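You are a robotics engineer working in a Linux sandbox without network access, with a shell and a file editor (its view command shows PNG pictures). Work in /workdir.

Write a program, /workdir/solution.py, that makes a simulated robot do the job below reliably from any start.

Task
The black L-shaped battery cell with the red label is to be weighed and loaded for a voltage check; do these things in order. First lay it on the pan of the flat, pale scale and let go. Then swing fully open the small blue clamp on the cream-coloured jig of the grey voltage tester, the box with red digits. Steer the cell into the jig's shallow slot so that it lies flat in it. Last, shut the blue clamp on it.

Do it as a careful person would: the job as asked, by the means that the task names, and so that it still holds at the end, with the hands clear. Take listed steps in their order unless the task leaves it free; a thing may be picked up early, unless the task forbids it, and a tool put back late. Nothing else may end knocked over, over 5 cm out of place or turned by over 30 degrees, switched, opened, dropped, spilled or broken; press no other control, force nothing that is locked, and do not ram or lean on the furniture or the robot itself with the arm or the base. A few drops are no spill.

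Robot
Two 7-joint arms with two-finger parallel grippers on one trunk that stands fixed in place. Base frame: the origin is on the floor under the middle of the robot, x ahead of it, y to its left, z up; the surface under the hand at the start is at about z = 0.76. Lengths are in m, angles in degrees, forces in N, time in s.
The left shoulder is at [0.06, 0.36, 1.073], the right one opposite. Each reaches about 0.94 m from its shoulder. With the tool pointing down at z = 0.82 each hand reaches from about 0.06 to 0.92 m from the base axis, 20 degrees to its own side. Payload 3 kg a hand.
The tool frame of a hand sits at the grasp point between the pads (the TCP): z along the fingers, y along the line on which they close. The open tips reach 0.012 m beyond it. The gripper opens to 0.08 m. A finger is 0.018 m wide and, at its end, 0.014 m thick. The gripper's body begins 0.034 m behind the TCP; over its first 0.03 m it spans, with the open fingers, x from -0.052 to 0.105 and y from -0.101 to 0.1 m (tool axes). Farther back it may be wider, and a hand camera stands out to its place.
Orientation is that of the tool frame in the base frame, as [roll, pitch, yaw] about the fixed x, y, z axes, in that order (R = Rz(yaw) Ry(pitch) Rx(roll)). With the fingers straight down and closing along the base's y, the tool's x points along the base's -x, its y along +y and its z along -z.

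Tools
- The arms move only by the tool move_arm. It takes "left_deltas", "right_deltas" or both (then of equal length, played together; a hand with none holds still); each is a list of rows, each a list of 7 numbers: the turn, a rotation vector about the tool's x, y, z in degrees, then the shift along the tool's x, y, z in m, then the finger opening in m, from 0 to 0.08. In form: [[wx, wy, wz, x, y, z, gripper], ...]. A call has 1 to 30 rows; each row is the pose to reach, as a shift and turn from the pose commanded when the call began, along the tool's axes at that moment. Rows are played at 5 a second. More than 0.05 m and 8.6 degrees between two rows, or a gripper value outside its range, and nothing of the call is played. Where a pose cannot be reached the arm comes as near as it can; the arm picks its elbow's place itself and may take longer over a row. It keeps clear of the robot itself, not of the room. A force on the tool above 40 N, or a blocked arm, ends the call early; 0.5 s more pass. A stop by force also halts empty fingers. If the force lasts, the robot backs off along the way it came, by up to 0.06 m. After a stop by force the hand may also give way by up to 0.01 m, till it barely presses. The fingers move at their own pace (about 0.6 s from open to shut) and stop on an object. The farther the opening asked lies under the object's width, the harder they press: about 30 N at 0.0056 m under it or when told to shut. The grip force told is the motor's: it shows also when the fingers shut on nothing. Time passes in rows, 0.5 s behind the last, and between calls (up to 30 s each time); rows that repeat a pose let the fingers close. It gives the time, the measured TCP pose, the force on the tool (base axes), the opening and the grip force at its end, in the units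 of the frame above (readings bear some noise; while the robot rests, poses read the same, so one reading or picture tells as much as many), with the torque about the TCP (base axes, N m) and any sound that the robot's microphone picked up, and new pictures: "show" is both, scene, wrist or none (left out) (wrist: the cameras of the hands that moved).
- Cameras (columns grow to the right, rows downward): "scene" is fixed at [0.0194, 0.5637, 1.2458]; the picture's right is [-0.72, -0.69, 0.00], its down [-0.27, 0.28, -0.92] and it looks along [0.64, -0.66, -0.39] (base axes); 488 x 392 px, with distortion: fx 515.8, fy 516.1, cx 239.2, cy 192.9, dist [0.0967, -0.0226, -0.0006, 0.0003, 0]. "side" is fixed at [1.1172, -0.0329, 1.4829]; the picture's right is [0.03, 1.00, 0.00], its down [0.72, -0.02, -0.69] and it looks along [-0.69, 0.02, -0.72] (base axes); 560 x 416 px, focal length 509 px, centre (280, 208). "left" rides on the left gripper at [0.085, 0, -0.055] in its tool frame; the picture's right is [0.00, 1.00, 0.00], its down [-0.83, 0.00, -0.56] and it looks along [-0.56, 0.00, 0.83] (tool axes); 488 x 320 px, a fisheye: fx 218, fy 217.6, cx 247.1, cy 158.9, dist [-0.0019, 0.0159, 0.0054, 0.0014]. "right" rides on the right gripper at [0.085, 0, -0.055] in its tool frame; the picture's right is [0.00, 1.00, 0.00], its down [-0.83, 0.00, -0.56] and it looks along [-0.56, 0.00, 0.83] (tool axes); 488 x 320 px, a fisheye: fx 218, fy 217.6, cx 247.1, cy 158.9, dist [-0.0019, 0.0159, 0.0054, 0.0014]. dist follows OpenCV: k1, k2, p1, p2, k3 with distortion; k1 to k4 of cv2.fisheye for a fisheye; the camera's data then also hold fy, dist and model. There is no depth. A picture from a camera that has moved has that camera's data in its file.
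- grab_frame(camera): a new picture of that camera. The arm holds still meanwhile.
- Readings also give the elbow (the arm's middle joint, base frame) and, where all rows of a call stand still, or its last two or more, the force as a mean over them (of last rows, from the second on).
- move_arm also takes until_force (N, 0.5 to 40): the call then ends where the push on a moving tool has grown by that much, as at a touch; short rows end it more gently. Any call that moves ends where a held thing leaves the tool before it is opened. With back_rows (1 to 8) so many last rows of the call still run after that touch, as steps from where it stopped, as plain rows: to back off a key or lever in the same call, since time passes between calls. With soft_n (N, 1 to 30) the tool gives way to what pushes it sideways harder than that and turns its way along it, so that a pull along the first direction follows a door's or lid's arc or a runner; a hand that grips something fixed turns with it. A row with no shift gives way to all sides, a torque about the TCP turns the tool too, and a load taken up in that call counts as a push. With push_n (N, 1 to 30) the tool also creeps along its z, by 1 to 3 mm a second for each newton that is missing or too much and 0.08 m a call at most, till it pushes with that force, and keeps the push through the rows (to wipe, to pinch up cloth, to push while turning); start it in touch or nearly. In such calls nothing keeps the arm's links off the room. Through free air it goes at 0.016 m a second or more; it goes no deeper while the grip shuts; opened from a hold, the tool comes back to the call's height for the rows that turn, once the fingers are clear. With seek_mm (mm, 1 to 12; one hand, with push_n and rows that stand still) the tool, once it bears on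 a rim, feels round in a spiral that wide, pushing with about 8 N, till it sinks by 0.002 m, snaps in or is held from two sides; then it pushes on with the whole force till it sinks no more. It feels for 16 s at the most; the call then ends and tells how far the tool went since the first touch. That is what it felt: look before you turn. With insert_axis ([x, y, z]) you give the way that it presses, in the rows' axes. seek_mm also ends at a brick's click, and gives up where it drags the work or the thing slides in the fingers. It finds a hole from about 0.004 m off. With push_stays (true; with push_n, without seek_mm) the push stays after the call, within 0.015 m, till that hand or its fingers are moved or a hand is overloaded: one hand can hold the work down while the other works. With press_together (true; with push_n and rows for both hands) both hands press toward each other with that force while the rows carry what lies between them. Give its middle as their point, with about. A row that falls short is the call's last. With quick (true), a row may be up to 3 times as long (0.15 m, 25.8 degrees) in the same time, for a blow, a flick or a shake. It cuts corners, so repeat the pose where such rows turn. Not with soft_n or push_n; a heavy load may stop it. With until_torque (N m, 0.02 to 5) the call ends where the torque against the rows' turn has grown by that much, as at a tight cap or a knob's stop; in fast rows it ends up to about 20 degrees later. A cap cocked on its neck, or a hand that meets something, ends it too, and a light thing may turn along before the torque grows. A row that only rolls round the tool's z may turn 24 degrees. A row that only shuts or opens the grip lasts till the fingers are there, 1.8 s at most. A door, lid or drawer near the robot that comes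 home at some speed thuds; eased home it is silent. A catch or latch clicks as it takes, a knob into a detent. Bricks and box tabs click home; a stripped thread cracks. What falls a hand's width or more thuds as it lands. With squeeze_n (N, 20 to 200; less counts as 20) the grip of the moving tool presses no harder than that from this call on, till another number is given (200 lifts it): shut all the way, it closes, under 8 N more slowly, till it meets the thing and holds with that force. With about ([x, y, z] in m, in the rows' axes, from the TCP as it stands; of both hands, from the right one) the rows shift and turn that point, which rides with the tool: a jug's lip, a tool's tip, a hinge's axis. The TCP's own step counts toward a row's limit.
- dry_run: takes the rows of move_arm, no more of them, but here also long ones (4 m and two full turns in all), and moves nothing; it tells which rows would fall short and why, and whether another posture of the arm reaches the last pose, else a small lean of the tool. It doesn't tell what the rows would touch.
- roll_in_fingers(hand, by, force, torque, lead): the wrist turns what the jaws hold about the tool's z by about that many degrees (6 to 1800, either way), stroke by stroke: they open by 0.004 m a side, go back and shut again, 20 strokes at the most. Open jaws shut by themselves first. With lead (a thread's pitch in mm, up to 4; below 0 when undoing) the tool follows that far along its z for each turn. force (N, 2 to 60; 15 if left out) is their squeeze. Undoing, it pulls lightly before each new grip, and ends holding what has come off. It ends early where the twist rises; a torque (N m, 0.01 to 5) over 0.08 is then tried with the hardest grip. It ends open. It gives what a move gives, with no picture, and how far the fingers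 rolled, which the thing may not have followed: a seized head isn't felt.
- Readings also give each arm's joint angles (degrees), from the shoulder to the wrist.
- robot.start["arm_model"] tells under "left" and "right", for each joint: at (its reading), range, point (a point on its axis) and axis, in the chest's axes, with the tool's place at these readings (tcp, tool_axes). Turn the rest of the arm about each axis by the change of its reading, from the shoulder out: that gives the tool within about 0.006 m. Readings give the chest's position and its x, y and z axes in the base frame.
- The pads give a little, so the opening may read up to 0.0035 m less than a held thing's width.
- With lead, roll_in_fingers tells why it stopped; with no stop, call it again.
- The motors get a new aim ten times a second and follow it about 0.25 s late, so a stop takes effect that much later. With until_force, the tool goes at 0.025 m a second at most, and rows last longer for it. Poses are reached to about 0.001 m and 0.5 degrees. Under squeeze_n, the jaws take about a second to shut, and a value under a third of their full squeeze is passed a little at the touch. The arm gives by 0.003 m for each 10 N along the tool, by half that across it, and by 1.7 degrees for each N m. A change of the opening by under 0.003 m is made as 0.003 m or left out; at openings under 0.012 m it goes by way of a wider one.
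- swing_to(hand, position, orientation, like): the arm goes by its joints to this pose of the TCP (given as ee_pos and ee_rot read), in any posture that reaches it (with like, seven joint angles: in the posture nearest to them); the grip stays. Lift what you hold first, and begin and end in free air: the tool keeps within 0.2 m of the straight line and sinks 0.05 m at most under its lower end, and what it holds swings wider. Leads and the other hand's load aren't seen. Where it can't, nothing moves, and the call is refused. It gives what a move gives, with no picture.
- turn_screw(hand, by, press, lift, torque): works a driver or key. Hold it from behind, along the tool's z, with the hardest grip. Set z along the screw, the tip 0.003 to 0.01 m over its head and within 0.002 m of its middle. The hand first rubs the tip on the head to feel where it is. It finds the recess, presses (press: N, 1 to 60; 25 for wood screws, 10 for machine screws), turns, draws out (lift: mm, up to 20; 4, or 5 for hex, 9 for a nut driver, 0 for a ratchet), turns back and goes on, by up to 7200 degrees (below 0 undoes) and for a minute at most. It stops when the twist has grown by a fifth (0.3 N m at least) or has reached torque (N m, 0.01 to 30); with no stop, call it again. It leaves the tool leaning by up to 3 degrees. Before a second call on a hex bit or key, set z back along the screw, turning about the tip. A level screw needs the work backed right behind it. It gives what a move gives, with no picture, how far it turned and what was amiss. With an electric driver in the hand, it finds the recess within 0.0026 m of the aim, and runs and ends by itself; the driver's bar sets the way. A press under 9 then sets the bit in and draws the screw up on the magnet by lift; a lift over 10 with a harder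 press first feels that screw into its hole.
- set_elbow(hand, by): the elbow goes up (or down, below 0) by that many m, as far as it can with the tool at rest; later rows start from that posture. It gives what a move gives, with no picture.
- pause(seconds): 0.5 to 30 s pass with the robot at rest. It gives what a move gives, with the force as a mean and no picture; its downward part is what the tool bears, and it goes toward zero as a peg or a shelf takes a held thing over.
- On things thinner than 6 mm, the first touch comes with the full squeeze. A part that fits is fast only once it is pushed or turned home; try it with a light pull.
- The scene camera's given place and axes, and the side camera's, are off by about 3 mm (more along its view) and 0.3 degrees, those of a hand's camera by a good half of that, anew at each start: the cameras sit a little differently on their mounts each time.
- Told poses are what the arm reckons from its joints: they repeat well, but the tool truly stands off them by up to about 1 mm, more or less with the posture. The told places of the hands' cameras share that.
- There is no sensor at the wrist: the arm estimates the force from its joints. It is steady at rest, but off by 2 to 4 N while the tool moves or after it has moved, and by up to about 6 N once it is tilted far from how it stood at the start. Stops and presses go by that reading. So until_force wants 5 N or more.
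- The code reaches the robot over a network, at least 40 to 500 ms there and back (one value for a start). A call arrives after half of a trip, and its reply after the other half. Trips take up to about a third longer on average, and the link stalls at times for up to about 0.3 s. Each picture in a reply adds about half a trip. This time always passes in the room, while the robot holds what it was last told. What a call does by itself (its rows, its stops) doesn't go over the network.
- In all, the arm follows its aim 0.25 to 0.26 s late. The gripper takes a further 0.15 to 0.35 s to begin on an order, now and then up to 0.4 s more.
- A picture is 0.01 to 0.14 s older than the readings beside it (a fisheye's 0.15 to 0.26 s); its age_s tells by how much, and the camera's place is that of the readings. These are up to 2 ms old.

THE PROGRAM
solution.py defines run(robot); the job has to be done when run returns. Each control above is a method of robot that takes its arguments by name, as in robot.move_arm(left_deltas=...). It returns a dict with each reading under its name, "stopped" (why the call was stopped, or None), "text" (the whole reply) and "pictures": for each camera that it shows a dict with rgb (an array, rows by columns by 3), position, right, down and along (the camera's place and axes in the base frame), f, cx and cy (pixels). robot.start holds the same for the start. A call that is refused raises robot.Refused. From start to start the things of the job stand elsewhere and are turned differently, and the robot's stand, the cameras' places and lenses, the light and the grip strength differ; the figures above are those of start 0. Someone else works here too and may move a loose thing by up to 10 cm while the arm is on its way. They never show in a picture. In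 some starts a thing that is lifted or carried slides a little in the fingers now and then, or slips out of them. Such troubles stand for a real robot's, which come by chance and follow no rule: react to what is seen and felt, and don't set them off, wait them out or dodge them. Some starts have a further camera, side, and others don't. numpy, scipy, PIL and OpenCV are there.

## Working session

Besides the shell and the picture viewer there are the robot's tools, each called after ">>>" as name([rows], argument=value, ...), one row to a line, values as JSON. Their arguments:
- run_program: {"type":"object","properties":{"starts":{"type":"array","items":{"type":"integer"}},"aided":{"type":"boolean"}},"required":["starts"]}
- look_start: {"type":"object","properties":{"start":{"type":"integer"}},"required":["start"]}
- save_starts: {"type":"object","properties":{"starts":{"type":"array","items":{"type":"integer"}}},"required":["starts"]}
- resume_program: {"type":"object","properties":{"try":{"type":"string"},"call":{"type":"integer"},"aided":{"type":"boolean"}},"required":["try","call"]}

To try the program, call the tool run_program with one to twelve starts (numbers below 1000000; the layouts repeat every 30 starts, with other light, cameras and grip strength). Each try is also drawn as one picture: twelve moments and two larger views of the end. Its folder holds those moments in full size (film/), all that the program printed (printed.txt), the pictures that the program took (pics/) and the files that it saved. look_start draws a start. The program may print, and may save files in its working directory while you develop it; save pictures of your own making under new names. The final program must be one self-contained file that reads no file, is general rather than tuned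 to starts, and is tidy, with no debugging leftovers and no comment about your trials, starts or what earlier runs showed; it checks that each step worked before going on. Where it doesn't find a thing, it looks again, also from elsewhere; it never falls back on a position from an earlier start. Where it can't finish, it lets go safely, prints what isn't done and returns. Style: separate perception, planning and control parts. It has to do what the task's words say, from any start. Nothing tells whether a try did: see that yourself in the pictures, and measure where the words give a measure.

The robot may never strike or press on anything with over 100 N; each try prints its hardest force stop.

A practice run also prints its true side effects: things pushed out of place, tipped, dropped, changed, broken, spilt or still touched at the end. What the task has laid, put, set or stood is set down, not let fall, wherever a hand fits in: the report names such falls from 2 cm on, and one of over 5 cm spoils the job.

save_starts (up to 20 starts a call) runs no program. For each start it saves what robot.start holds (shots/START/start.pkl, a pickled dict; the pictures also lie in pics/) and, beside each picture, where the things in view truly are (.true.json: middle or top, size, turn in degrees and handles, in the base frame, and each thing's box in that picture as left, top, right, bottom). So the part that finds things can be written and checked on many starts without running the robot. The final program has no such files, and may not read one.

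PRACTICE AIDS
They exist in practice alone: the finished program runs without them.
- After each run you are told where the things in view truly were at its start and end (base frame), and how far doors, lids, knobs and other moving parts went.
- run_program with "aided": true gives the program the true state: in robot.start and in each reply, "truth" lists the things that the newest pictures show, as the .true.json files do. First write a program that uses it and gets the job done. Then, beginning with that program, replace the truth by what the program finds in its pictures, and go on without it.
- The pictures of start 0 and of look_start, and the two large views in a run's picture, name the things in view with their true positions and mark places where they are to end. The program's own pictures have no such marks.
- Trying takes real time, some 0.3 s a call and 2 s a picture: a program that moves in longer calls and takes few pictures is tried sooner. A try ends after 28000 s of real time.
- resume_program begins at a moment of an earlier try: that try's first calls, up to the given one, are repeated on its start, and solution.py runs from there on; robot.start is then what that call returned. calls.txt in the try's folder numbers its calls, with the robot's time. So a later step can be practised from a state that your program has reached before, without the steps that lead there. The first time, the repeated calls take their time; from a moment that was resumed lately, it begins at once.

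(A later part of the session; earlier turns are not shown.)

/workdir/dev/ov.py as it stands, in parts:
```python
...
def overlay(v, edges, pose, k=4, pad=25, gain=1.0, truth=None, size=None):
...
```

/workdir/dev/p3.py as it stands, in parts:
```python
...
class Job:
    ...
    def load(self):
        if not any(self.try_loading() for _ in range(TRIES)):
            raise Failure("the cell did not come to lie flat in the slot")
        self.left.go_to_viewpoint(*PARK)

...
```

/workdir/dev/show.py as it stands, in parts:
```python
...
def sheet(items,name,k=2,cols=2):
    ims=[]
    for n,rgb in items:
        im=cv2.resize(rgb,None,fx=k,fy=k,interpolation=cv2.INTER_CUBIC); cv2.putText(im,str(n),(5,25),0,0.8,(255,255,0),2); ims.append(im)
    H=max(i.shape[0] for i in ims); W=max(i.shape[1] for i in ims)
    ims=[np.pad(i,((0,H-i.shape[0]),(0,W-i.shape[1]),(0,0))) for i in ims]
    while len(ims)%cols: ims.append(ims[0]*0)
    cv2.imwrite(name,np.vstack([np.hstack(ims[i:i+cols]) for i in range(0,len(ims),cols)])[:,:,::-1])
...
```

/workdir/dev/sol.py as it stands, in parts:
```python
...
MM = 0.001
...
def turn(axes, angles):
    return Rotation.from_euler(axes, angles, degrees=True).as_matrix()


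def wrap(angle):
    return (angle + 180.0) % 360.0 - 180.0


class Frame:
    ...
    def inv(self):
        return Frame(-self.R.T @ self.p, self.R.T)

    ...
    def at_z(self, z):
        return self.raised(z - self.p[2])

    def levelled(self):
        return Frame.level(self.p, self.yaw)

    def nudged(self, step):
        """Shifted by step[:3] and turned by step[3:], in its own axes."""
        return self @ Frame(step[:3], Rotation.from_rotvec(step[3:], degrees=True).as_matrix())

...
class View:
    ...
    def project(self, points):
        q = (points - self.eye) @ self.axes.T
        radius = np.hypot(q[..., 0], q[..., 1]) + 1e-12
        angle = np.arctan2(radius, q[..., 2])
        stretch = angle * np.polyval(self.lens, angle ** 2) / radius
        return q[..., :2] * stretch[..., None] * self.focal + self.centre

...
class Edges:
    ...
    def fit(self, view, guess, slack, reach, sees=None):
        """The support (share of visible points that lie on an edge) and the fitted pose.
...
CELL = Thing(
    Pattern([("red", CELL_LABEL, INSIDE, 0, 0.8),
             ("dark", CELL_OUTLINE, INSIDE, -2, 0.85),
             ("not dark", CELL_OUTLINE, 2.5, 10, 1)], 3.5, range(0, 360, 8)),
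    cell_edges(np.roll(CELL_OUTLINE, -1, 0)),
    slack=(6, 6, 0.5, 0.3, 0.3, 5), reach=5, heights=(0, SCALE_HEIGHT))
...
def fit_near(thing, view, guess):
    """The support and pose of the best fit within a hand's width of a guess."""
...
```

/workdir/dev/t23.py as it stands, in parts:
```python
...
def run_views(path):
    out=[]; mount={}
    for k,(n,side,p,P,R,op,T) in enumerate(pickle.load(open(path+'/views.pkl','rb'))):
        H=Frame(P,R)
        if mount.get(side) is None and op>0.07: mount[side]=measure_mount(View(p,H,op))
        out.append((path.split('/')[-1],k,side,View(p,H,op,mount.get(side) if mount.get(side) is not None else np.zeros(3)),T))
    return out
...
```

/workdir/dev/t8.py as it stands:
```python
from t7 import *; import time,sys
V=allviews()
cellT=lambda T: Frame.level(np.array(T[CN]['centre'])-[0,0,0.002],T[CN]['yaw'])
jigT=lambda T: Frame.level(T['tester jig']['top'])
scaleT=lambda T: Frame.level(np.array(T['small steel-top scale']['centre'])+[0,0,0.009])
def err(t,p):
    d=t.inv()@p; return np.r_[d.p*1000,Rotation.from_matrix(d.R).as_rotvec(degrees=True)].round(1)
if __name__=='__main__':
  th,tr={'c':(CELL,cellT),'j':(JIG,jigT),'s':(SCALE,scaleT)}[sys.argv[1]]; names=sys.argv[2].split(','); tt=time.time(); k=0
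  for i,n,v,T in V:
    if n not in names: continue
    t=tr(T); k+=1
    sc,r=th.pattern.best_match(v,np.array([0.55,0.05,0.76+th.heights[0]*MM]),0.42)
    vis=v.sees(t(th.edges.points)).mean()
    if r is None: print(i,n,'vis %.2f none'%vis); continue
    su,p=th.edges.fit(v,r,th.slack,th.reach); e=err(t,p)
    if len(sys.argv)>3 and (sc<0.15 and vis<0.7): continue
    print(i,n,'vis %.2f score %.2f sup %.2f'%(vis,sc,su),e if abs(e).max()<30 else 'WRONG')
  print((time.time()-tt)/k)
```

```bash
cd /workdir; python3 dev/summ.py runs/013_*; grep -n -B3 -A3 "F passed" runs/013_start17/log.txt | cut -c1-230; cd dev; cat > t26.py <<'EOF'
from t23 import *
V=run_views('/workdir/runs/013_start15'); ims=[]
print([(k,s,round(v.hand.p[2],3)) for r,k,s,v,T in V])
for r,k,s,v,T in [V[i] for i in (5,-4,-3,-2,-1)]:
    c=np.array(T[CN]['centre']); px=v.project(c[None])[0]; x,y=px.astype(int)
    im=np.pad(v.rgb,((90,90),(90,90),(0,0)))[y:y+180,x:x+180].astype(np.uint8)
    ims.append(cv2.resize(im,None,fx=2.2,fy=2.2,interpolation=cv2.INTER_CUBIC))
cv2.imwrite('../v/a.png',np.hstack(ims)[...,::-1])
EOF
python3 t26.py
```

```text
013_start10 SURVEY g0 swing pick- g0 pick+ low0.84 pan+ cl2.0 cl62.0 g0 pick+ line2 low2.36 line2 low1.01 slot+ cl62.0 <['heard: click']> cl0.0
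013_start11 SURVEY g0 NO:track_lying_cell pick- refind g0 pick+ SLIP giveback refind g0 swing pick+ low0.38 pan+ cl0.0 cl61.0 g0 pick+ line3 low1.31 slot+ cl62.0 <['heard: click']> cl-1.0
013_start12 SURVEY g0 swing pick+ low0.82 pan+ cl0.0 cl62.0 g0 pick+ line6 low2.08 line5 low1.86 slot+ cl62.0 <['heard: click']> cl-1.0
013_start13 SURVEY g0 pick+ low0.91 pan+ cl0.0 cl62.0 g0 pick+ line2 low4.59 line2 low1.26 slot+ swing cl61.0 <['heard: click']> cl-1.0
013_start14 SURVEY g0 swing pick- g0 pick+ low0.45 pan+ cl0.0 cl62.0 g0 pick+ line5 low2.72 line2 low1.15 slot+ cl61.0 <['heard: click']> cl0.0
013_start15 SURVEY g0 pick+ low0.76 pan+ cl1.0 cl62.0 g0 pick+ line2 low1.33 slot+ swing cl62.0 <['heard: click']> cl-1.0
013_start17 SURVEY g1 pick- g2 pick+ aside low-0.7 g0 swing pick+ SLIP giveback refind g0 SLIP giveback pick- refind g0 FORCE! giveback pick- refind g0 pick+ low0.61 pan+ cl-1.0 cl61.0 g0 pick+ line3 low0.97 slot+ cl61.0 <['heard: click']> cl-1.0
013_start8 SURVEY g0 swing pick+ low0.81 pan+ cl1.0 cl61.0 g0 pick+ line3 low1.16 slot+ cl62.0 <['heard: click']> cl-1.0
123-   #73 t147.6 l n2 g0.046  [422.4 131.3 796. ] [-179.9   -0.2   64.7] F [ 0.  -1.3 -0.4] op 0.0459 0.0 q [ 31  16   1 150  -1  15 -82]  
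124-   #74 t151.6 l n19 g0.046 {'until_force': 6} [421.7 130.7 772.2] [179.9   0.2  64.7] F [-1.2  0.   0.5] op 0.0459 0.1 q [ 31  20   1 149  -1  11 -82] row 17 (left hand): F changed by as much as  
125-   #75 t152.5 l n2 g0.046  [421.7 130.7 772.2] [179.9   0.2  64.7] F [-1.4 -0.1  0. ] op 0.0459 0.1 q [ 31  20   1 149  -1  11 -82]  
126:   #76 t153.8 l n5 g0.0 {'squeeze_n': 25} [421.8 130.8 772.2] [-179.9    0.1   64.7] F [ 0.5 -1.3 -0.3] op 0.0356 6.4 q [ 31  20   1 149  -1  11 -82] row 1 (left hand): F passed its limit at 40  
127-   #77 t155.2 l n4 g0.0  [421.6 130.7 804.2] [179.8   0.1  64.7] F [-0.2  0.4 -1.1] op 0.0099 0.1 q [ 30  14   2 150  -1  15 -82]  
128-> give_back
129-   #78 t156.8 l n5 g0.0  [421.3 130.8 804.1] [179.8   0.1  64.7] F [-0.9  0.6 -0.8] op 0.0 26.1 q [ 30  14   2 150  -1  15 -82]  
[(0, 'right', np.float64(1.08)), (1, 'right', np.float64(1.08)), (2, 'left', np.float64(1.08)), (3, 'left', np.float64(1.08)), (4, 'left', np.float64(0.852)), (5, 'left', np.float64(0.798)), (6, 'left', np.float64(0.804)), (7, 'left', np.float64(0.804)), (8, 'left', np.float64(0.861)), (9, 'right', np.float64(0.879)), (10, 'right', np.float64(0.878)), (11, 'left', np.float64(0.869)), (12, 'left', np.float64(0.816)), (13, 'left', np.float64(0.804)), (14, 'left', np.float64(0.804)), (15, 'left', np.float64(0.804)), (16, 'left', np.float64(0.797)), (17, 'left', np.float64(0.861)), (18, 'right', np.float64(0.877)), (19, 'right', np.float64(0.878))]
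```

View /workdir/v/a.png

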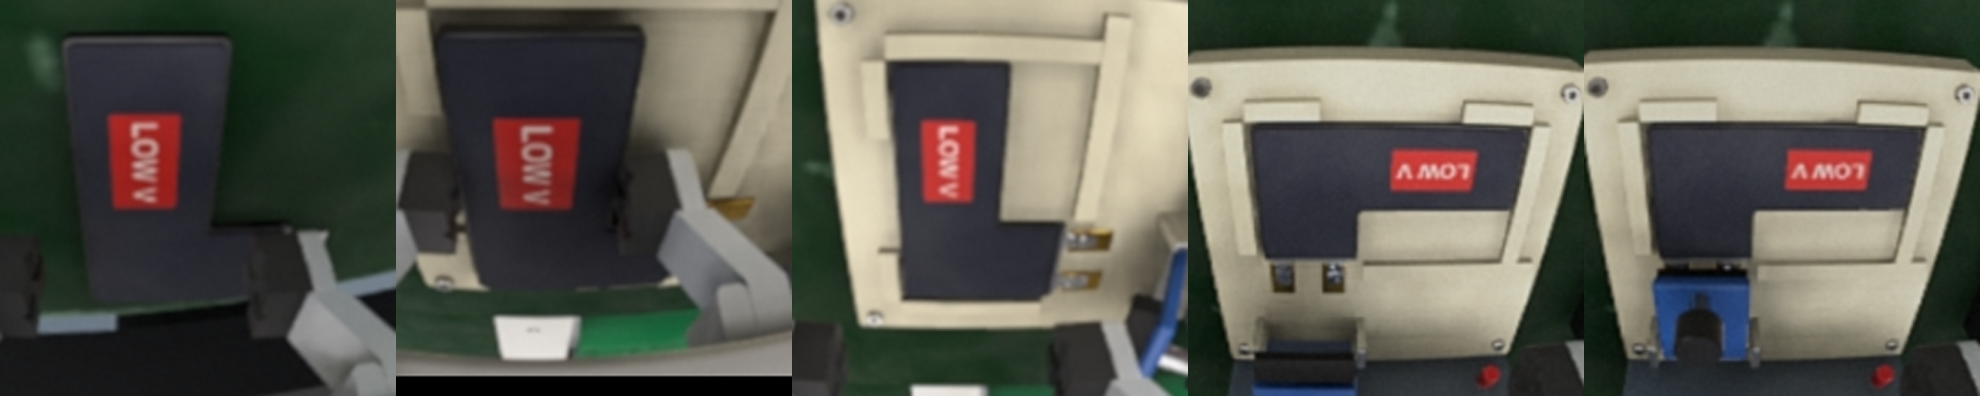

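```bash
cd /workdir; python3 - <<'EOF'
import json,glob,numpy as np
for i in range(30):
    seen={}
    for f in glob.glob(f'shots/{i}/pics/*.true.json'):
        for t in json.load(open(f))['things']:
            if t['name']=='cell tabs' and t['centre'][1]>-0.35 and t['centre'][2]<0.77 and t['centre'][0]<0.6: seen[tuple(t['centre'])]=t['now']
    print(i,list(seen.values()),end='; ')
EOF
echo; sed -n '/> try_loading/,/< try_loading -> True/p' runs/013_start13/log.txt | sed -n '/< pick -> True/,$p' | cut -c1-200
```

```text
0 [-0.0]; 1 []; 2 [-0.0]; 3 [-0.0]; 4 [-0.0]; 5 []; 6 []; 7 []; 8 []; 9 [-0.0]; 10 [-0.0]; 11 [-0.0]; 12 [-0.0]; 13 [-0.0]; 14 []; 15 []; 16 [-0.0]; 17 [-0.0]; 18 []; 19 []; 20 [-0.0]; 21 [-0.0]; 22 [-0.0]; 23 [-0.0]; 24 [-0.0]; 25 [-0.0]; 26 []; 27 []; 28 [-0.0]; 29 [-0.0]; 
< pick -> True (1.9s)
   #58 t123.8 l n8 g0.0  [443.6 185.4 804.8] [179.4   0.8  89.3] F [ 0.1  0.1 -0.9] op 0.0351 21.9 q [ 39  14 -12 152  14  14 -76]  
   #59 t124.8 l n2 g0.0  [441.7 184.4 804.3] [179.4   0.8  89.2] F [ 1.1 -0.9 -0.9] op 0.0351 22.3 q [ 39  14 -12 152  13  14 -76]  
   #60 t127.4 l n10 g0.0  [ 446.4 -172.2  803.1] [179.5   0.9  90.1] F [ 0.4 -0.9 -0.9] op 0.0351 22.1 q [ 61  40  -8 102   8  37 -41]  
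   #61 t129.3 l n6 g0.0  [ 636.6 -171.5  803.5] [179.9   0.6  90. ] F [-0.9 -1.3 -2.1] op 0.0351 22.4 q [ 47  65  -8  55   8  60 -51]  
   #62 look left v14 [636.5 -171.7 803.7 y-90.0 t0.6] TRUE [0.649, -0.181, 0.794] y-90.0 t1
< track_held_cell [9.9 11.7 -12.7 y0.1 t0.9] -> [648.4 -179.2 793.3 y-89.1 t3.4] (0.4s)
> line_up
   #63 look left v15 [636.5 -171.7 803.7 y-90.0 t0.6] TRUE [0.649, -0.181, 0.794] y-90.0 t1
< track_held_cell [7.3 11.9 -10.5 y0.9 t2.8] -> [648.5 -179.2 793.1 y-89.0 t3.4] (1.1s)
< track jig [648.0 -181.4 777.2 y-0.1 t0.0] -> [649.3 -177.8 777.5 y-0.1 t0.5] (0.3s)
   #64 t133.9 l n2 g0.0  [ 638.3 -170.5  796. ] [-179.4   -2.6   88.6] F [ 0.6 -3.  -1. ] op 0.0351 22.9 q [ 47  70  -8  48   7  65 -50]  
   #65 look left v16 [638.2 -170.6 795.8 y-91.4 t2.6] TRUE [0.65, -0.179, 0.785] y-91.0 t2
< track_held_cell [7.3 12.0 -10.7 y1.0 t2.8] -> [649.6 -178.0 784.8 y-90.4 t0.2] (0.4s)
< track jig [649.3 -177.8 777.5 y-0.1 t0.0] -> [649.6 -178.1 777.8 y-0.1 t0.2] (0.3s)
< line_up -> True (2.1s)
   #66 t136.9 l n12 g0.0 {'until_force': 6} [ 638.4 -170.7  793.4] [-179.7   -2.3   88.9] F [ 1.5 -2.4 -1.5] op 0.0351 22.3 q [ 47  70  -8  48   7  64 -50] row 4 (left hand): F changed by as much as w
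< lower [649.6 -178.1 777.8 y-90.1 t0.0] -> 4.5949575864462355 (0.0s)
< try_loading -> False (4.4s)
> try_loading
   #67 t137.9 l n2 g0.0  [ 638.4 -170.6  802.5] [-179.    -2.5   88.9] F [-0.8 -1.  -1.4] op 0.0351 22.2 q [ 47  69  -8  47   7  66 -50]  
   #68 look left v17 [638.3 -170.6 802.7 y-91.1 t2.7] TRUE [0.65, -0.179, 0.792] y-91.0 t2
< track_held_cell [7.6 11.7 -10.6 y1.0 t2.4] -> [649.5 -177.7 789.9 y-90.8 t2.9] (0.5s)
> line_up
   #69 look left v18 [638.3 -170.6 802.7 y-91.1 t2.7] TRUE [0.65, -0.179, 0.792] y-91.0 t2
< track_held_cell [7.5 11.5 -12.3 y0.3 t0.8] -> [649.5 -177.8 789.8 y-90.8 t2.8] (0.4s)
< track jig [649.6 -178.1 777.8 y-0.1 t0.0] -> [649.9 -178.0 777.7 y-0.1 t0.1] (0.3s)
   #70 t141.8 l n2 g0.0  [ 638.  -170.8  796.5] [179.4  -0.5  89.4] F [ 0.2 -0.1  0.4] op 0.0351 22.5 q [ 47  67  -8  54   7  60 -50]  
   #71 look left v19 [638.0 -170.8 796.7 y-90.6 t0.8] TRUE [0.65, -0.18, 0.787] y-90.0 t0
< track_held_cell [7.5 11.5 -12.4 y0.3 t0.7] -> [649.8 -178.1 784.9 y-90.3 t0.3] (0.5s)
< track jig [649.9 -178.0 777.7 y-0.1 t0.0] -> [649.5 -178.1 777.5 y-0.1 t0.5] (0.3s)
< line_up -> True (1.4s)
   #72 t146.3 l n13 g0.0 {'until_force': 6} [ 638.  -170.7  790.5] [179.2  -0.2  89.9] F [ 0.2 -0.5  1. ] op 0.0351 22.5 q [ 47  67  -8  54   7  59 -50] row 11 (left hand): F changed by as much as  
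< lower [649.5 -178.1 777.5 y-90.1 t0.0] -> 1.2602639072272215 (0.0s)
   #73 t148.1 l n5 g0.046  [ 638.  -170.7  790.4] [179.2  -0.2  89.9] F [ 0.2 -0.5  0. ] op 0.046 0.1 q [ 47  67  -8  54   7  59 -50]  
   #74 t149.5 l n4 g0.046  [ 637.4 -170.5  860.6] [179.2  -0.2  89.9] F [-1.  -1.9 -1.6] op 0.046 0.0 q [ 47  60  -8  57   6  63 -50]  
   #75 look left v20 [637.4 -170.4 860.4 y-90.1 t0.8] TRUE [0.65, -0.18, 0.78] y-90.0 t0
< track seated [649.5 -178.1 777.5 y-90.1 t0.0] -> [649.4 -178.1 777.8 y-90.3 t0.0] (0.2s)
< track jig [649.5 -178.1 777.5 y-0.1 t0.0] -> [649.5 -177.7 778.0 y-0.1 t0.4] (0.3s)
< lies_in_slot [649.4 -178.1 777.8 y-90.3 t0.0] [649.5 -177.7 778.0 y-0.1 t0.4] -> True (0.0s)
< try_loading -> True (2.4s)
```

```bash
cd /workdir; for s in 12 10 14; do echo == $s; sed -n '/> try_loading/,/< try_loading -> True/p' runs/013_start$s/log.txt | sed -n '/< pick -> True/,$p' | grep -v "^   #.* l n[0-9] " | cut -c1-170; done
```

```text
== 12
< pick -> True (2.6s)
   #63 t129.4 l n10 g0.0  [ 444.4 -122.6  803.2] [-179.6    0.4   90.2] F [-0.6 -1.1  1.3] op 0.0349 24.8 q [ 27  38  24 111 -25  36 -23]  
   #65 look left v14 [636.3 -124.4 804.2 y-89.9 t0.4] TRUE [0.649, -0.131, 0.794] y-90.0 t0
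< track_held_cell [7.0 13.0 -12.2 y-0.1 t0.4] -> [649.5 -131.3 792.2 y-90.0 t0.2] (0.5s)
> line_up
   #66 look left v15 [636.3 -124.4 804.2 y-89.9 t0.4] TRUE [0.649, -0.131, 0.794] y-90.0 t0
< track_held_cell [6.8 13.2 -12.0 y-0.1 t0.4] -> [649.5 -131.4 792.2 y-90.0 t0.1] (0.4s)
< track jig [649.4 -131.2 778.0 y0.1 t0.0] -> [650.8 -130.1 778.0 y-0.0 t0.3] (0.3s)
   #68 look left v16 [637.7 -123.5 797.2 y-89.9 t0.4] TRUE [0.65, -0.131, 0.787] y-90.0 t0
< track_held_cell [6.9 13.2 -12.0 y-0.1 t0.4] -> [650.8 -130.6 785.2 y-90.0 t0.1] (0.3s)
< track jig [650.8 -130.1 778.0 y-0.0 t0.0] -> [650.9 -130.1 777.9 y0.0 t0.2] (0.3s)
   #70 look left v17 [638.3 -123.3 797.0 y-89.9 t0.4] TRUE [0.651, -0.13, 0.787] y-90.0 t0
< track_held_cell [7.0 13.1 -12.0 y-0.1 t0.5] -> [651.5 -130.4 784.8 y-90.3 t0.3] (1.2s)
< track jig [650.9 -130.1 777.9 y0.0 t0.0] -> [650.8 -130.2 777.9 y0.1 t0.4] (0.3s)
   #72 look left v18 [636.8 -122.9 796.8 y-89.4 t0.3] TRUE [0.649, -0.13, 0.787] y-89.0 t0
< track_held_cell [7.1 13.2 -12.3 y-0.4 t0.3] -> [650.3 -130.0 785.1 y-89.4 t1.0] (0.4s)
< track jig [650.8 -130.2 777.9 y0.1 t0.0] -> [650.8 -130.2 777.8 y0.0 t0.4] (0.4s)
   #74 look left v19 [637.9 -122.3 796.8 y-89.9 t0.8] TRUE [0.65, -0.129, 0.786] y-90.0 t1
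< track_held_cell [7.2 13.3 -11.7 y-0.0 t0.7] -> [651.0 -129.2 785.4 y-89.9 t0.3] (0.4s)
< track jig [650.8 -130.2 777.8 y0.0 t0.0] -> [650.7 -129.9 777.9 y0.1 t0.5] (0.3s)
   #76 look left v20 [637.5 -123.9 796.6 y-89.9 t0.8] TRUE [0.65, -0.131, 0.786] y-90.0 t1
< track_held_cell [7.1 13.2 -11.2 y-0.1 t1.0] -> [650.8 -130.7 785.0 y-89.9 t0.1] (0.5s)
< track jig [650.7 -129.9 777.9 y0.1 t0.0] -> [650.9 -130.0 777.8 y0.0 t0.3] (0.3s)
< line_up -> True (5.1s)
   #77 t149.7 l n13 g0.0 {'until_force': 6} [ 638.7 -123.2  791.5] [-179.8   -0.9   90.4] F [-1.4  1.6  2.7] op 0.0349 24.2 q [ 26  61  21  68 -23  56 -40] row 9 (left ha
< lower [650.9 -130.0 777.8 y-90.0 t0.0] -> 2.086470370616378 (0.0s)
< try_loading -> False (8.2s)
> try_loading
   #79 look left v21 [638.2 -123.0 803.0 y-89.9 t1.3] TRUE [0.65, -0.13, 0.792] y-90.0 t1
< track_held_cell [7.0 13.4 -11.4 y-0.0 t1.0] -> [651.3 -129.8 790.4 y-90.0 t1.5] (0.4s)
> line_up
   #80 look left v22 [638.2 -123.0 803.0 y-89.9 t1.3] TRUE [0.65, -0.13, 0.792] y-90.0 t1
< track_held_cell [7.0 13.2 -12.3 y-0.1 t0.4] -> [651.3 -129.7 790.4 y-90.0 t1.6] (0.3s)
< track jig [650.9 -130.0 777.8 y0.0 t0.0] -> [651.0 -130.2 777.6 y0.0 t0.1] (0.3s)
   #82 look left v23 [637.4 -123.4 797.7 y-89.9 t0.8] TRUE [0.65, -0.13, 0.787] y-90.0 t1
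< track_held_cell [7.0 13.2 -12.3 y-0.1 t0.4] -> [650.5 -130.5 785.1 y-90.0 t0.5] (0.4s)
< track jig [651.0 -130.2 777.6 y0.0 t0.0] -> [650.9 -130.0 777.5 y0.0 t0.3] (0.3s)
   #84 look left v24 [638.0 -123.1 796.3 y-89.9 t0.4] TRUE [0.65, -0.13, 0.786] y-90.0 t0
< track_held_cell [7.0 13.2 -12.6 y-0.1 t0.3] -> [651.1 -126.6 786.3 y-89.6 t1.2] (1.1s)
< track jig [650.9 -130.0 777.5 y0.0 t0.0] -> [650.7 -130.0 778.0 y0.0 t0.4] (0.3s)
   #87 look left v25 [638.3 -126.1 796.1 y-89.9 t0.8] TRUE [0.651, -0.133, 0.786] y-90.0 t1
< track_held_cell [3.5 13.1 -10.0 y0.3 t0.8] -> [651.2 -133.4 784.3 y-90.4 t0.1] (1.1s)
< track jig [650.7 -130.0 778.0 y0.0 t0.0] -> [650.7 -130.0 777.9 y-0.0 t0.2] (0.3s)
   #91 look left v26 [637.9 -123.3 796.5 y-89.3 t1.0] TRUE [0.65, -0.13, 0.786] y-89.0 t1
< track_held_cell [7.5 12.8 -11.8 y-0.5 t0.8] -> [651.0 -130.0 784.9 y-89.7 t0.2] (0.4s)
< track jig [650.7 -130.0 777.9 y-0.0 t0.0] -> [650.8 -129.9 777.6 y0.1 t0.3] (0.3s)
< line_up -> True (4.8s)
   #92 t170.3 l n13 g0.0 {'until_force': 6} [ 638.8 -123.4  791. ] [179.6  -0.8  90.4] F [-1.4 -1.3  1.9] op 0.0349 24.5 q [ 26  61  20  68 -23  55 -39] row 10 (left hand
< lower [650.8 -129.9 777.6 y-89.9 t0.0] -> 1.8604875319191416 (0.0s)
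   #95 look left v27 [637.3 -123.2 860.4 y-89.7 t1.1] TRUE [0.651, -0.13, 0.78] y-90.0 t0
< track seated [650.8 -129.9 777.6 y-89.9 t0.0] -> [651.3 -130.1 777.9 y-90.1 t0.0] (0.1s)
< track jig [650.8 -129.9 777.6 y0.1 t0.0] -> [650.7 -129.8 778.2 y-0.0 t0.1] (0.6s)
< lies_in_slot [651.3 -130.1 777.9 y-90.1 t0.0] [650.7 -129.8 778.2 y-0.0 t0.1] -> True (0.0s)
< try_loading -> True (5.9s)
== 10
< pick -> True (1.9s)
   #63 t138.0 l n10 g0.0  [447.5 -74.8 804.9] [-180.    0.   90.] F [ 0.4  1.4 -2.4] op 0.0352 25.2 q [ 25  33  23 119 -23  32 -26]  
   #65 look left v15 [636.3 -72.8 804.9 y-90.2 t0.5] TRUE [0.648, -0.082, 0.795] y-91.0 t1
< track_held_cell [8.1 13.7 -12.8 y-0.2 t0.2] -> [650.2 -81.0 793.9 y-89.9 t2.7] (0.4s)
> line_up
   #66 look left v16 [636.3 -72.8 804.9 y-90.2 t0.5] TRUE [0.648, -0.082, 0.795] y-91.0 t1
< track_held_cell [8.0 13.9 -11.1 y0.3 t2.2] -> [650.2 -81.0 793.9 y-89.9 t2.7] (0.5s)
< track jig [649.9 -81.1 778.3 y-0.3 t0.0] -> [651.5 -78.7 776.8 y0.4 t0.5] (0.3s)
   #68 look left v17 [637.5 -71.2 795.4 y-90.2 t2.2] TRUE [0.65, -0.08, 0.785] y-91.0 t2
< track_held_cell [8.1 13.9 -11.1 y0.4 t2.3] -> [651.4 -78.8 784.1 y-89.9 t0.0] (0.4s)
< track jig [651.5 -78.7 776.8 y0.4 t0.0] -> [651.7 -78.5 777.1 y0.4 t0.3] (0.3s)
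< line_up -> True (1.5s)
   #69 t148.3 l n13 g0.0 {'until_force': 6} [638.4 -71.5 790.8] [179.9  -1.7  90.3] F [-1.7  2.4  0.7] op 0.0352 25.3 q [ 22  54  19  80 -22  50 -41] row 8 (left hand): F
< lower [651.7 -78.5 777.1 y-89.6 t0.0] -> 2.364380241650421 (0.0s)
< try_loading -> False (3.8s)
> try_loading
   #71 look left v18 [637.5 -71.6 803.0 y-90.1 t2.6] TRUE [0.649, -0.08, 0.793] y-90.0 t2
< track_held_cell [8.0 14.0 -11.0 y0.3 t2.2] -> [651.1 -78.9 790.4 y-90.2 t1.8] (0.4s)
> line_up
   #72 look left v19 [637.5 -71.6 803.0 y-90.1 t2.6] TRUE [0.649, -0.08, 0.793] y-90.0 t2
< track_held_cell [7.8 13.7 -12.2 y-0.1 t1.0] -> [651.1 -78.9 790.6 y-90.2 t1.8] (0.4s)
< track jig [651.7 -78.5 777.1 y0.4 t0.0] -> [651.7 -78.7 777.1 y0.3 t0.3] (0.3s)
   #74 look left v20 [638.1 -71.0 796.6 y-89.2 t1.1] TRUE [0.65, -0.08, 0.787] y-90.0 t0
< track_held_cell [7.9 13.7 -12.0 y-0.1 t0.9] -> [652.0 -78.5 784.5 y-89.4 t0.2] (0.4s)
< track jig [651.7 -78.7 777.1 y0.3 t0.0] -> [651.8 -78.6 776.9 y0.4 t0.2] (0.3s)
< line_up -> True (1.4s)
   #75 t158.0 l n13 g0.0 {'until_force': 6} [638.2 -71.  790. ] [179.9  -0.9  90.7] F [0.2 1.2 0.3] op 0.0352 24.9 q [ 22  54  19  81 -22  49 -41] row 9 (left hand): F ch
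< lower [651.8 -78.6 776.9 y-89.6 t0.0] -> 1.0175432109004179 (0.0s)
   #78 look left v21 [637.4 -71.1 859.5 y-89.3 t0.9] TRUE [0.65, -0.08, 0.78] y-90.0 t0
< track seated [651.8 -78.6 776.9 y-89.6 t0.0] -> [651.4 -78.8 777.1 y-89.7 t0.1] (0.1s)
< track jig [651.8 -78.6 776.9 y0.4 t0.0] -> [651.3 -78.8 777.0 y0.3 t0.2] (0.2s)
< lies_in_slot [651.4 -78.8 777.1 y-89.7 t0.1] [651.3 -78.8 777.0 y0.3 t0.2] -> True (0.0s)
< try_loading -> True (2.2s)
== 14
< pick -> True (2.1s)
   #63 t142.2 l n10 g0.0  [444.1 -74.1 804. ] [179.6  -0.5  90.6] F [0.7 0.8 0.1] op 0.035 23.1 q [ 37  31  11 120 -12  30 -32]  
   #65 look left v15 [636.6 -73.2 803.9 y-89.6 t0.4] TRUE [0.649, -0.08, 0.794] y-90.0 t0
< track_held_cell [8.0 13.3 -12.0 y-0.6 t0.5] -> [649.8 -81.3 791.7 y-90.1 t0.1] (0.4s)
> line_up
   #66 look left v16 [636.6 -73.2 803.9 y-89.6 t0.4] TRUE [0.649, -0.08, 0.794] y-90.0 t0
< track_held_cell [8.2 13.1 -12.2 y-0.5 t0.4] -> [649.7 -81.3 791.6 y-90.1 t0.1] (0.4s)
< track jig [648.9 -80.8 778.4 y0.0 t0.0] -> [650.3 -80.7 777.6 y-0.2 t0.5] (0.3s)
   #68 look left v17 [636.2 -72.4 796.3 y-89.6 t0.4] TRUE [0.649, -0.08, 0.786] y-90.0 t0
< track_held_cell [8.3 13.0 -12.3 y-0.5 t0.4] -> [649.4 -80.3 784.8 y-90.0 t0.9] (0.4s)
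< track jig [650.3 -80.7 777.6 y-0.2 t0.0] -> [650.1 -80.4 777.8 y-0.2 t0.4] (0.3s)
   #70 look left v18 [637.6 -72.9 797.3 y-90.1 t1.1] TRUE [0.65, -0.08, 0.787] y-90.0 t1
< track_held_cell [8.0 13.1 -11.5 y-0.4 t1.2] -> [650.7 -80.7 785.4 y-90.4 t0.3] (0.4s)
< track jig [650.1 -80.4 777.8 y-0.2 t0.0] -> [649.9 -80.5 777.3 y-0.2 t0.8] (0.3s)
   #72 look left v19 [636.4 -72.8 795.5 y-89.6 t1.4] TRUE [0.649, -0.08, 0.785] y-90.0 t1
< track_held_cell [8.0 13.0 -11.8 y-0.3 t1.1] -> [649.7 -80.8 784.5 y-89.7 t0.9] (0.4s)
< track jig [649.9 -80.5 777.3 y-0.2 t0.0] -> [650.2 -80.6 777.8 y-0.3 t0.3] (0.3s)
   #74 look left v20 [637.5 -72.6 796.5 y-90.1 t1.8] TRUE [0.65, -0.079, 0.786] y-90.0 t1
< track_held_cell [8.3 13.3 -10.8 y-0.1 t2.3] -> [650.6 -80.1 784.9 y-90.2 t0.4] (0.4s)
< track jig [650.2 -80.6 777.8 y-0.3 t0.0] -> [650.4 -80.4 777.5 y-0.3 t0.3] (0.3s)
< line_up -> True (3.4s)
   #75 t161.1 l n12 g0.0 {'until_force': 6} [637.9 -72.  791.8] [-179.9   -2.1   90. ] F [0.1 0.1 0.9] op 0.035 23.5 q [ 30  53   9  80 -12  49 -46] row 7 (left hand): F 
< lower [650.4 -80.4 777.5 y-90.3 t0.0] -> 2.726227526723468 (0.0s)
< try_loading -> False (5.9s)
> try_loading
   #77 look left v21 [637.7 -72.5 803.1 y-90.4 t2.7] TRUE [0.65, -0.079, 0.793] y-90.0 t2
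< track_held_cell [7.9 13.2 -11.3 y-0.1 t2.2] -> [650.7 -80.0 790.6 y-90.9 t2.1] (0.4s)
> line_up
   #78 look left v22 [637.7 -72.5 803.1 y-90.4 t2.7] TRUE [0.65, -0.079, 0.792] y-90.0 t2
< track_held_cell [8.0 13.1 -12.2 y-0.5 t0.7] -> [650.7 -80.0 790.5 y-90.9 t2.2] (0.4s)
< track jig [650.4 -80.4 777.5 y-0.3 t0.0] -> [650.5 -80.5 777.8 y-0.3 t0.3] (0.3s)
   #80 look left v23 [637.4 -72.8 797.3 y-89.5 t0.6] TRUE [0.65, -0.08, 0.787] y-90.0 t1
< track_held_cell [8.0 13.1 -12.3 y-0.5 t0.7] -> [650.5 -80.4 785.2 y-90.1 t0.2] (0.4s)
< track jig [650.5 -80.5 777.8 y-0.3 t0.0] -> [650.2 -80.5 777.5 y-0.2 t0.3] (0.3s)
< line_up -> True (1.4s)
   #81 t171.2 l n13 g0.0 {'until_force': 6} [637.6 -73.  790.8] [179.6  -0.6  90.5] F [0.1 1.1 0.7] op 0.035 23.5 q [ 29  52  10  82 -12  47 -46] row 10 (left hand): F ch
< lower [650.2 -80.5 777.5 y-90.2 t0.0] -> 1.15006378105742 (0.0s)
   #84 look left v24 [636.8 -72.4 860.2 y-90.0 t0.6] TRUE [0.65, -0.08, 0.78] y-90.0 t0
< track seated [650.2 -80.5 777.5 y-90.2 t0.0] -> [650.2 -81.2 777.9 y-90.9 t0.1] (0.1s)
< track jig [650.2 -80.5 777.5 y-0.2 t0.0] -> [650.0 -80.5 778.0 y-0.3 t0.1] (0.8s)
< lies_in_slot [650.2 -81.2 777.9 y-90.9 t0.1] [650.0 -80.5 778.0 y-0.3 t0.1] -> True (0.0s)
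< try_loading -> True (2.7s)
```

```bash
cd /workdir/dev; cat > t27.py <<'EOF'
from t23 import *
import sys
H=[]
for d in sorted(glob.glob('/workdir/runs/009_*')+glob.glob('/workdir/runs/01[23]_*')):
    for r,k,side,v,T in run_views(d):
        if side=='left' and 0.03<v.opening<0.04 and CN in T and T[CN]['centre'][2]>0.783:
            t=cellT(T); held=v.hand.inv()@t
            if np.linalg.norm(held.p)<0.06: H.append((r,k,v,T,held))
if __name__=='__main__':
    print(len(H))
    rng=np.random.default_rng(0); R={}
    for j,(r,k,v,T,held) in enumerate(H):
        if j%2!=int(sys.argv[1]): continue
        g=v.hand@held.levelled().at_z(-0.012).nudged(np.r_[rng.normal(0,1,2)*MM,0,0,0,rng.normal(0,1)])
        row=[]
        for name,slack in dict(loose=(6,6,8,5,5,5),firm=(6,6,1,0.2,0.2,5),hinge=(6,6,1,0.1,3,5),rigid=(6,6,0.2,0.1,0.1,5)).items():
            s,p=fit_near(CELL._replace(slack=slack),v,g); h=v.hand.inv()@p
            rv=Rotation.from_matrix(turn('z',-h.yaw)@h.R).as_rotvec(degrees=True)
            e=(h.p-held.p)*1e3
            R.setdefault(name,[]).append(np.r_[e[:2],h.p[2]*1e3+12,rv[:2],wrap(h.yaw-held.yaw),s])
        if R['firm'][-1][-1]<0.88 or abs(R['firm'][-1][:3]).max()>2.5 or T[CN]['tilt']-v.hand.tilt>1.5: print(r,k,'ttilt',T[CN]['tilt'],'hand %.1f'%v.hand.tilt,'tz %.1f'%(held.p[2]*1e3+12),*[n+str(R[n][-1].round(2)) for n in('loose','firm')])
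    for n,a in R.items():
        a=np.array(a); print(n,'mean',a.mean(0).round(2),'std',a.std(0).round(2),'max',abs(a).max(0).round(1),'minsup',a[:,-1].min().round(2))
EOF
export OMP_NUM_THREADS=1; (python3 t27.py 0 > /tmp/a0 2>&1 &) ; python3 t27.py 1 > /tmp/a1 2>&1; sleep 8; cat /tmp/a0 /tmp/a1
```

```text
156
009_start16 15 ttilt 7 hand 0.4 tz -3.3 loose[ 0.75  0.18 -1.08 -0.31  4.81  0.16  0.94] firm[ 2.52  0.64  0.4  -0.    0.08  1.52  0.72]
009_start3 27 ttilt 4 hand 0.3 tz -1.5 loose[-0.82 -0.31 -1.26 -0.49  3.93  0.04  1.  ] firm[0.15 0.05 0.33 0.07 0.15 0.87 0.71]
009_start3 29 ttilt 1 hand 3.9 tz -1.4 loose[ 3.69 -0.87  1.45 -0.26 -1.82 -0.45  0.77] firm[-1.14 -1.02 -0.93 -0.44  4.05 -0.49  0.86]
009_start3 31 ttilt 1 hand 4.2 tz -1.3 loose[ 3.04 -0.25  1.48  0.68 -0.95  1.37  0.84] firm[ 2.54 -0.18  1.92  0.15 -0.53  1.27  0.76]
009_start7 18 ttilt 3 hand 2.6 tz -0.5 loose[ 3.57  0.97 -2.53 -1.7  -0.04  0.23  0.91] firm[ 3.31  0.88 -2.31 -2.55 -0.38  0.47  0.91]
012_start4 19 ttilt 1 hand 0.3 tz -0.4 loose[ 0.87  1.94 -0.88 -2.15  1.88  2.98  0.74] firm[ 0.85  1.7  -0.05 -0.12  0.01  2.04  0.62]
012_start5 19 ttilt 0 hand 0.0 tz -0.8 loose[ 0.13 -1.37 -0.27 -0.44  0.22 -0.06  0.91] firm[ 3.36 -1.43 -1.   -0.1   0.47 -0.17  0.91]
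012_start6 17 ttilt 5 hand 0.3 tz -3.4 loose[-0.25 -0.31 -2.02 -0.44  5.57 -0.4   0.98] firm[1.38 0.21 0.03 0.19 0.49 0.92 0.75]
012_start6 19 ttilt 1 hand 5.4 tz -2.7 loose[-2.46  0.08  1.08  0.05 -0.04  0.99  0.85] firm[-2.39  0.06  0.99  0.   -0.05  0.96  0.85]
013_start11 14 ttilt 1 hand 0.4 tz 0.2 loose[ 2.38 -0.85 -0.53 -0.55  0.97 -1.08  0.93] firm[ 2.91 -0.85 -0.94 -0.09  0.43 -1.13  0.94]
013_start12 25 ttilt 1 hand 0.8 tz -0.1 loose[ 0.42  0.16  0.23 -0.26 -0.74 -0.45  0.89] firm[-0.36  0.2   0.9   0.01 -0.19 -0.01  0.85]
loose mean [-0.09  0.1  -0.15 -0.15  0.02 -0.05  0.95] std [1.1  0.9  0.71 0.52 1.3  0.59 0.05] max [3.7 2.3 2.5 2.1 5.6 3.  1. ] minsup 0.74
firm mean [-0.05  0.09 -0.22 -0.05  0.09 -0.06  0.94] std [1.16 0.87 0.56 0.29 0.49 0.53 0.07] max [3.4 2.1 2.3 2.6 4.  2.  1. ] minsup 0.62
hinge mean [-0.17  0.08 -0.15 -0.04  0.04 -0.05  0.95] std [0.94 0.92 0.62 0.3  1.43 0.58 0.05] max [3.1 2.2 2.  2.6 5.6 3.2 1. ] minsup 0.66
rigid mean [-0.34  0.09 -0.11 -0.01  0.03 -0.05  0.93] std [1.01 0.88 0.17 0.02 0.08 0.52 0.08] max [2.6 2.1 0.7 0.2 0.4 2.  1. ] minsup 0.62
156
009_start16 7 ttilt 0 hand 0.1 tz -0.1 loose[ 0.51  0.22  0.09 -0.12  0.38 -0.6   0.91] firm[ 4.05  0.1  -1.11 -0.07  0.47 -0.86  0.91]
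009_start16 14 ttilt 7 hand 0.4 tz -3.3 loose[ 0.72  0.19 -0.95 -0.35  4.84  0.19  0.94] firm[ 2.78  0.56 -0.2  -0.    0.03  1.69  0.76]
009_start16 16 ttilt 2 hand 4.7 tz -2.5 loose[-2.63 -0.9  -0.38 -0.69  4.88  0.05  0.91] firm[-2.56 -0.89 -0.39 -0.39  4.82  0.05  0.92]
009_start3 15 ttilt 1 hand 0.6 tz -0.6 loose[ 0.48 -1.46 -0.6  -1.35  0.19 -0.13  0.88] firm[ 3.11 -1.46 -1.27  0.07 -0.17 -0.26  0.89]
009_start3 26 ttilt 4 hand 0.3 tz -1.6 loose[-0.8  -1.31 -1.25 -0.31  3.97  0.03  0.99] firm[ 0.12 -0.93  0.44  0.06  0.11  0.89  0.75]
009_start7 7 ttilt 8 hand 0.7 tz -2.5 loose[ 4.38 -0.07 -0.94  0.95  3.3   1.    0.77] firm[-4.65 -0.76  0.64 -0.02  0.13 -0.9   0.66]
009_start7 17 ttilt 1 hand 0.4 tz -0.6 loose[ 3.32  1.37 -2.27 -2.78 -0.09 -0.85  0.87] firm[ 3.26  1.23 -0.93  0.07 -0.22 -0.65  0.78]
009_start9 15 ttilt 0 hand 0.1 tz -0.3 loose[ 0.12  0.19 -0.63 -0.91 -0.27  0.11  0.82] firm[ 0.24  0.21 -0.56 -0.13 -0.08  0.33  0.81]
012_start5 13 ttilt 0 hand 0.1 tz -0.3 loose[ 0.95 -0.66 -0.12 -0.09  0.32 -0.07  0.91] firm[ 4.04 -0.74 -0.87 -0.12  0.64 -0.22  0.91]
012_start6 18 ttilt 5 hand 0.3 tz -2.4 loose[-0.3  -0.29 -2.11 -0.73  5.6  -0.4   0.97] firm[-2.33  0.24 -0.11 -0.01  0.22  1.2   0.72]
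013_start13 7 ttilt 3 hand 0.5 tz -1.2 loose[-2.09 -0.99 -0.82  0.09  2.5   0.54  0.91] firm[-0.13 -1.28 -2.71 -0.09  0.47  1.08  0.81]
013_start8 13 ttilt 1 hand 0.5 tz 0.0 loose[ 2.76  0.83 -0.87 -0.61  0.96 -0.65  0.94] firm[ 2.93  0.82 -1.03 -0.14  0.68 -0.67  0.93]
loose mean [-0.1   0.18 -0.15 -0.09  0.19 -0.05  0.95] std [1.21 0.99 0.77 0.58 1.6  0.45 0.05] max [4.4 2.2 2.5 2.8 5.6 1.1 1. ] minsup 0.76
firm mean [-0.05  0.16 -0.28 -0.02  0.24 -0.1   0.94] std [1.42 0.97 0.56 0.09 0.98 0.48 0.07] max [4.6 2.1 2.7 0.4 4.8 1.7 1. ] minsup 0.66
hinge mean [-0.15  0.17 -0.14 -0.02  0.2  -0.11  0.95] std [1.25 0.98 0.62 0.09 1.62 0.54 0.05] max [4.2 2.2 2.  0.6 5.7 2.3 1. ] minsup 0.77
rigid mean [-0.28  0.19 -0.1  -0.01  0.15 -0.02  0.93] std [1.11 0.95 0.17 0.08 0.71 0.53 0.09] max [3.9 2.1 0.8 0.6 4.8 1.7 1. ] minsup 0.62
```

```bash
cd /workdir/dev; cat > t28.py <<'EOF'
from t27 import *; from ov import overlay; from show import sheet
want={('013_start11',14),('013_start8',13),('012_start5',13),('009_start7',17),('013_start12',24),('013_start13',15),('009_start9',15),('012_start4',19)}
items=[]
for r,k,v,T,held in H:
    if (r,k) in want:
        g=v.hand@held.levelled().at_z(-0.012)
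        s,p=CELL.edges.fit(v,g,(6,6,1,0.1,3,5),2)
        print(r,k,round(s,2),err(g,p))
        items.append((f'{r} {k} {s:.2f}',overlay(v,CELL.edges,p,size=560,gain=1.5)))
sheet(items,'../v/a.png',1,4)
EOF
python3 t28.py
```

```text
009_start7 17 0.75 [ 0.3 -1.1  0.2 -0.  -0.1 -0.4]
009_start9 15 0.82 [-0.2  0.2 -0.5 -0.  -0.4  0.1]
012_start4 19 0.77 [-1.2  0.5 -0.4 -0.  -1.3 -0.4]
012_start5 13 0.91 [ 1.  -0.7 -0.1 -0.   0.3 -0.1]
013_start11 14 0.91 [-0.3 -0.8  0.  -0.   0.2 -0.9]
013_start12 24 0.9 [ 0.1  1.1  0.5 -0.  -0.6 -0.1]
013_start13 15 0.91 [ 0.5 -0.9 -0.5 -0.   0.8  0.3]
013_start8 13 0.89 [ 0.   0.9 -0.3 -0.   0.2 -0.5]
```

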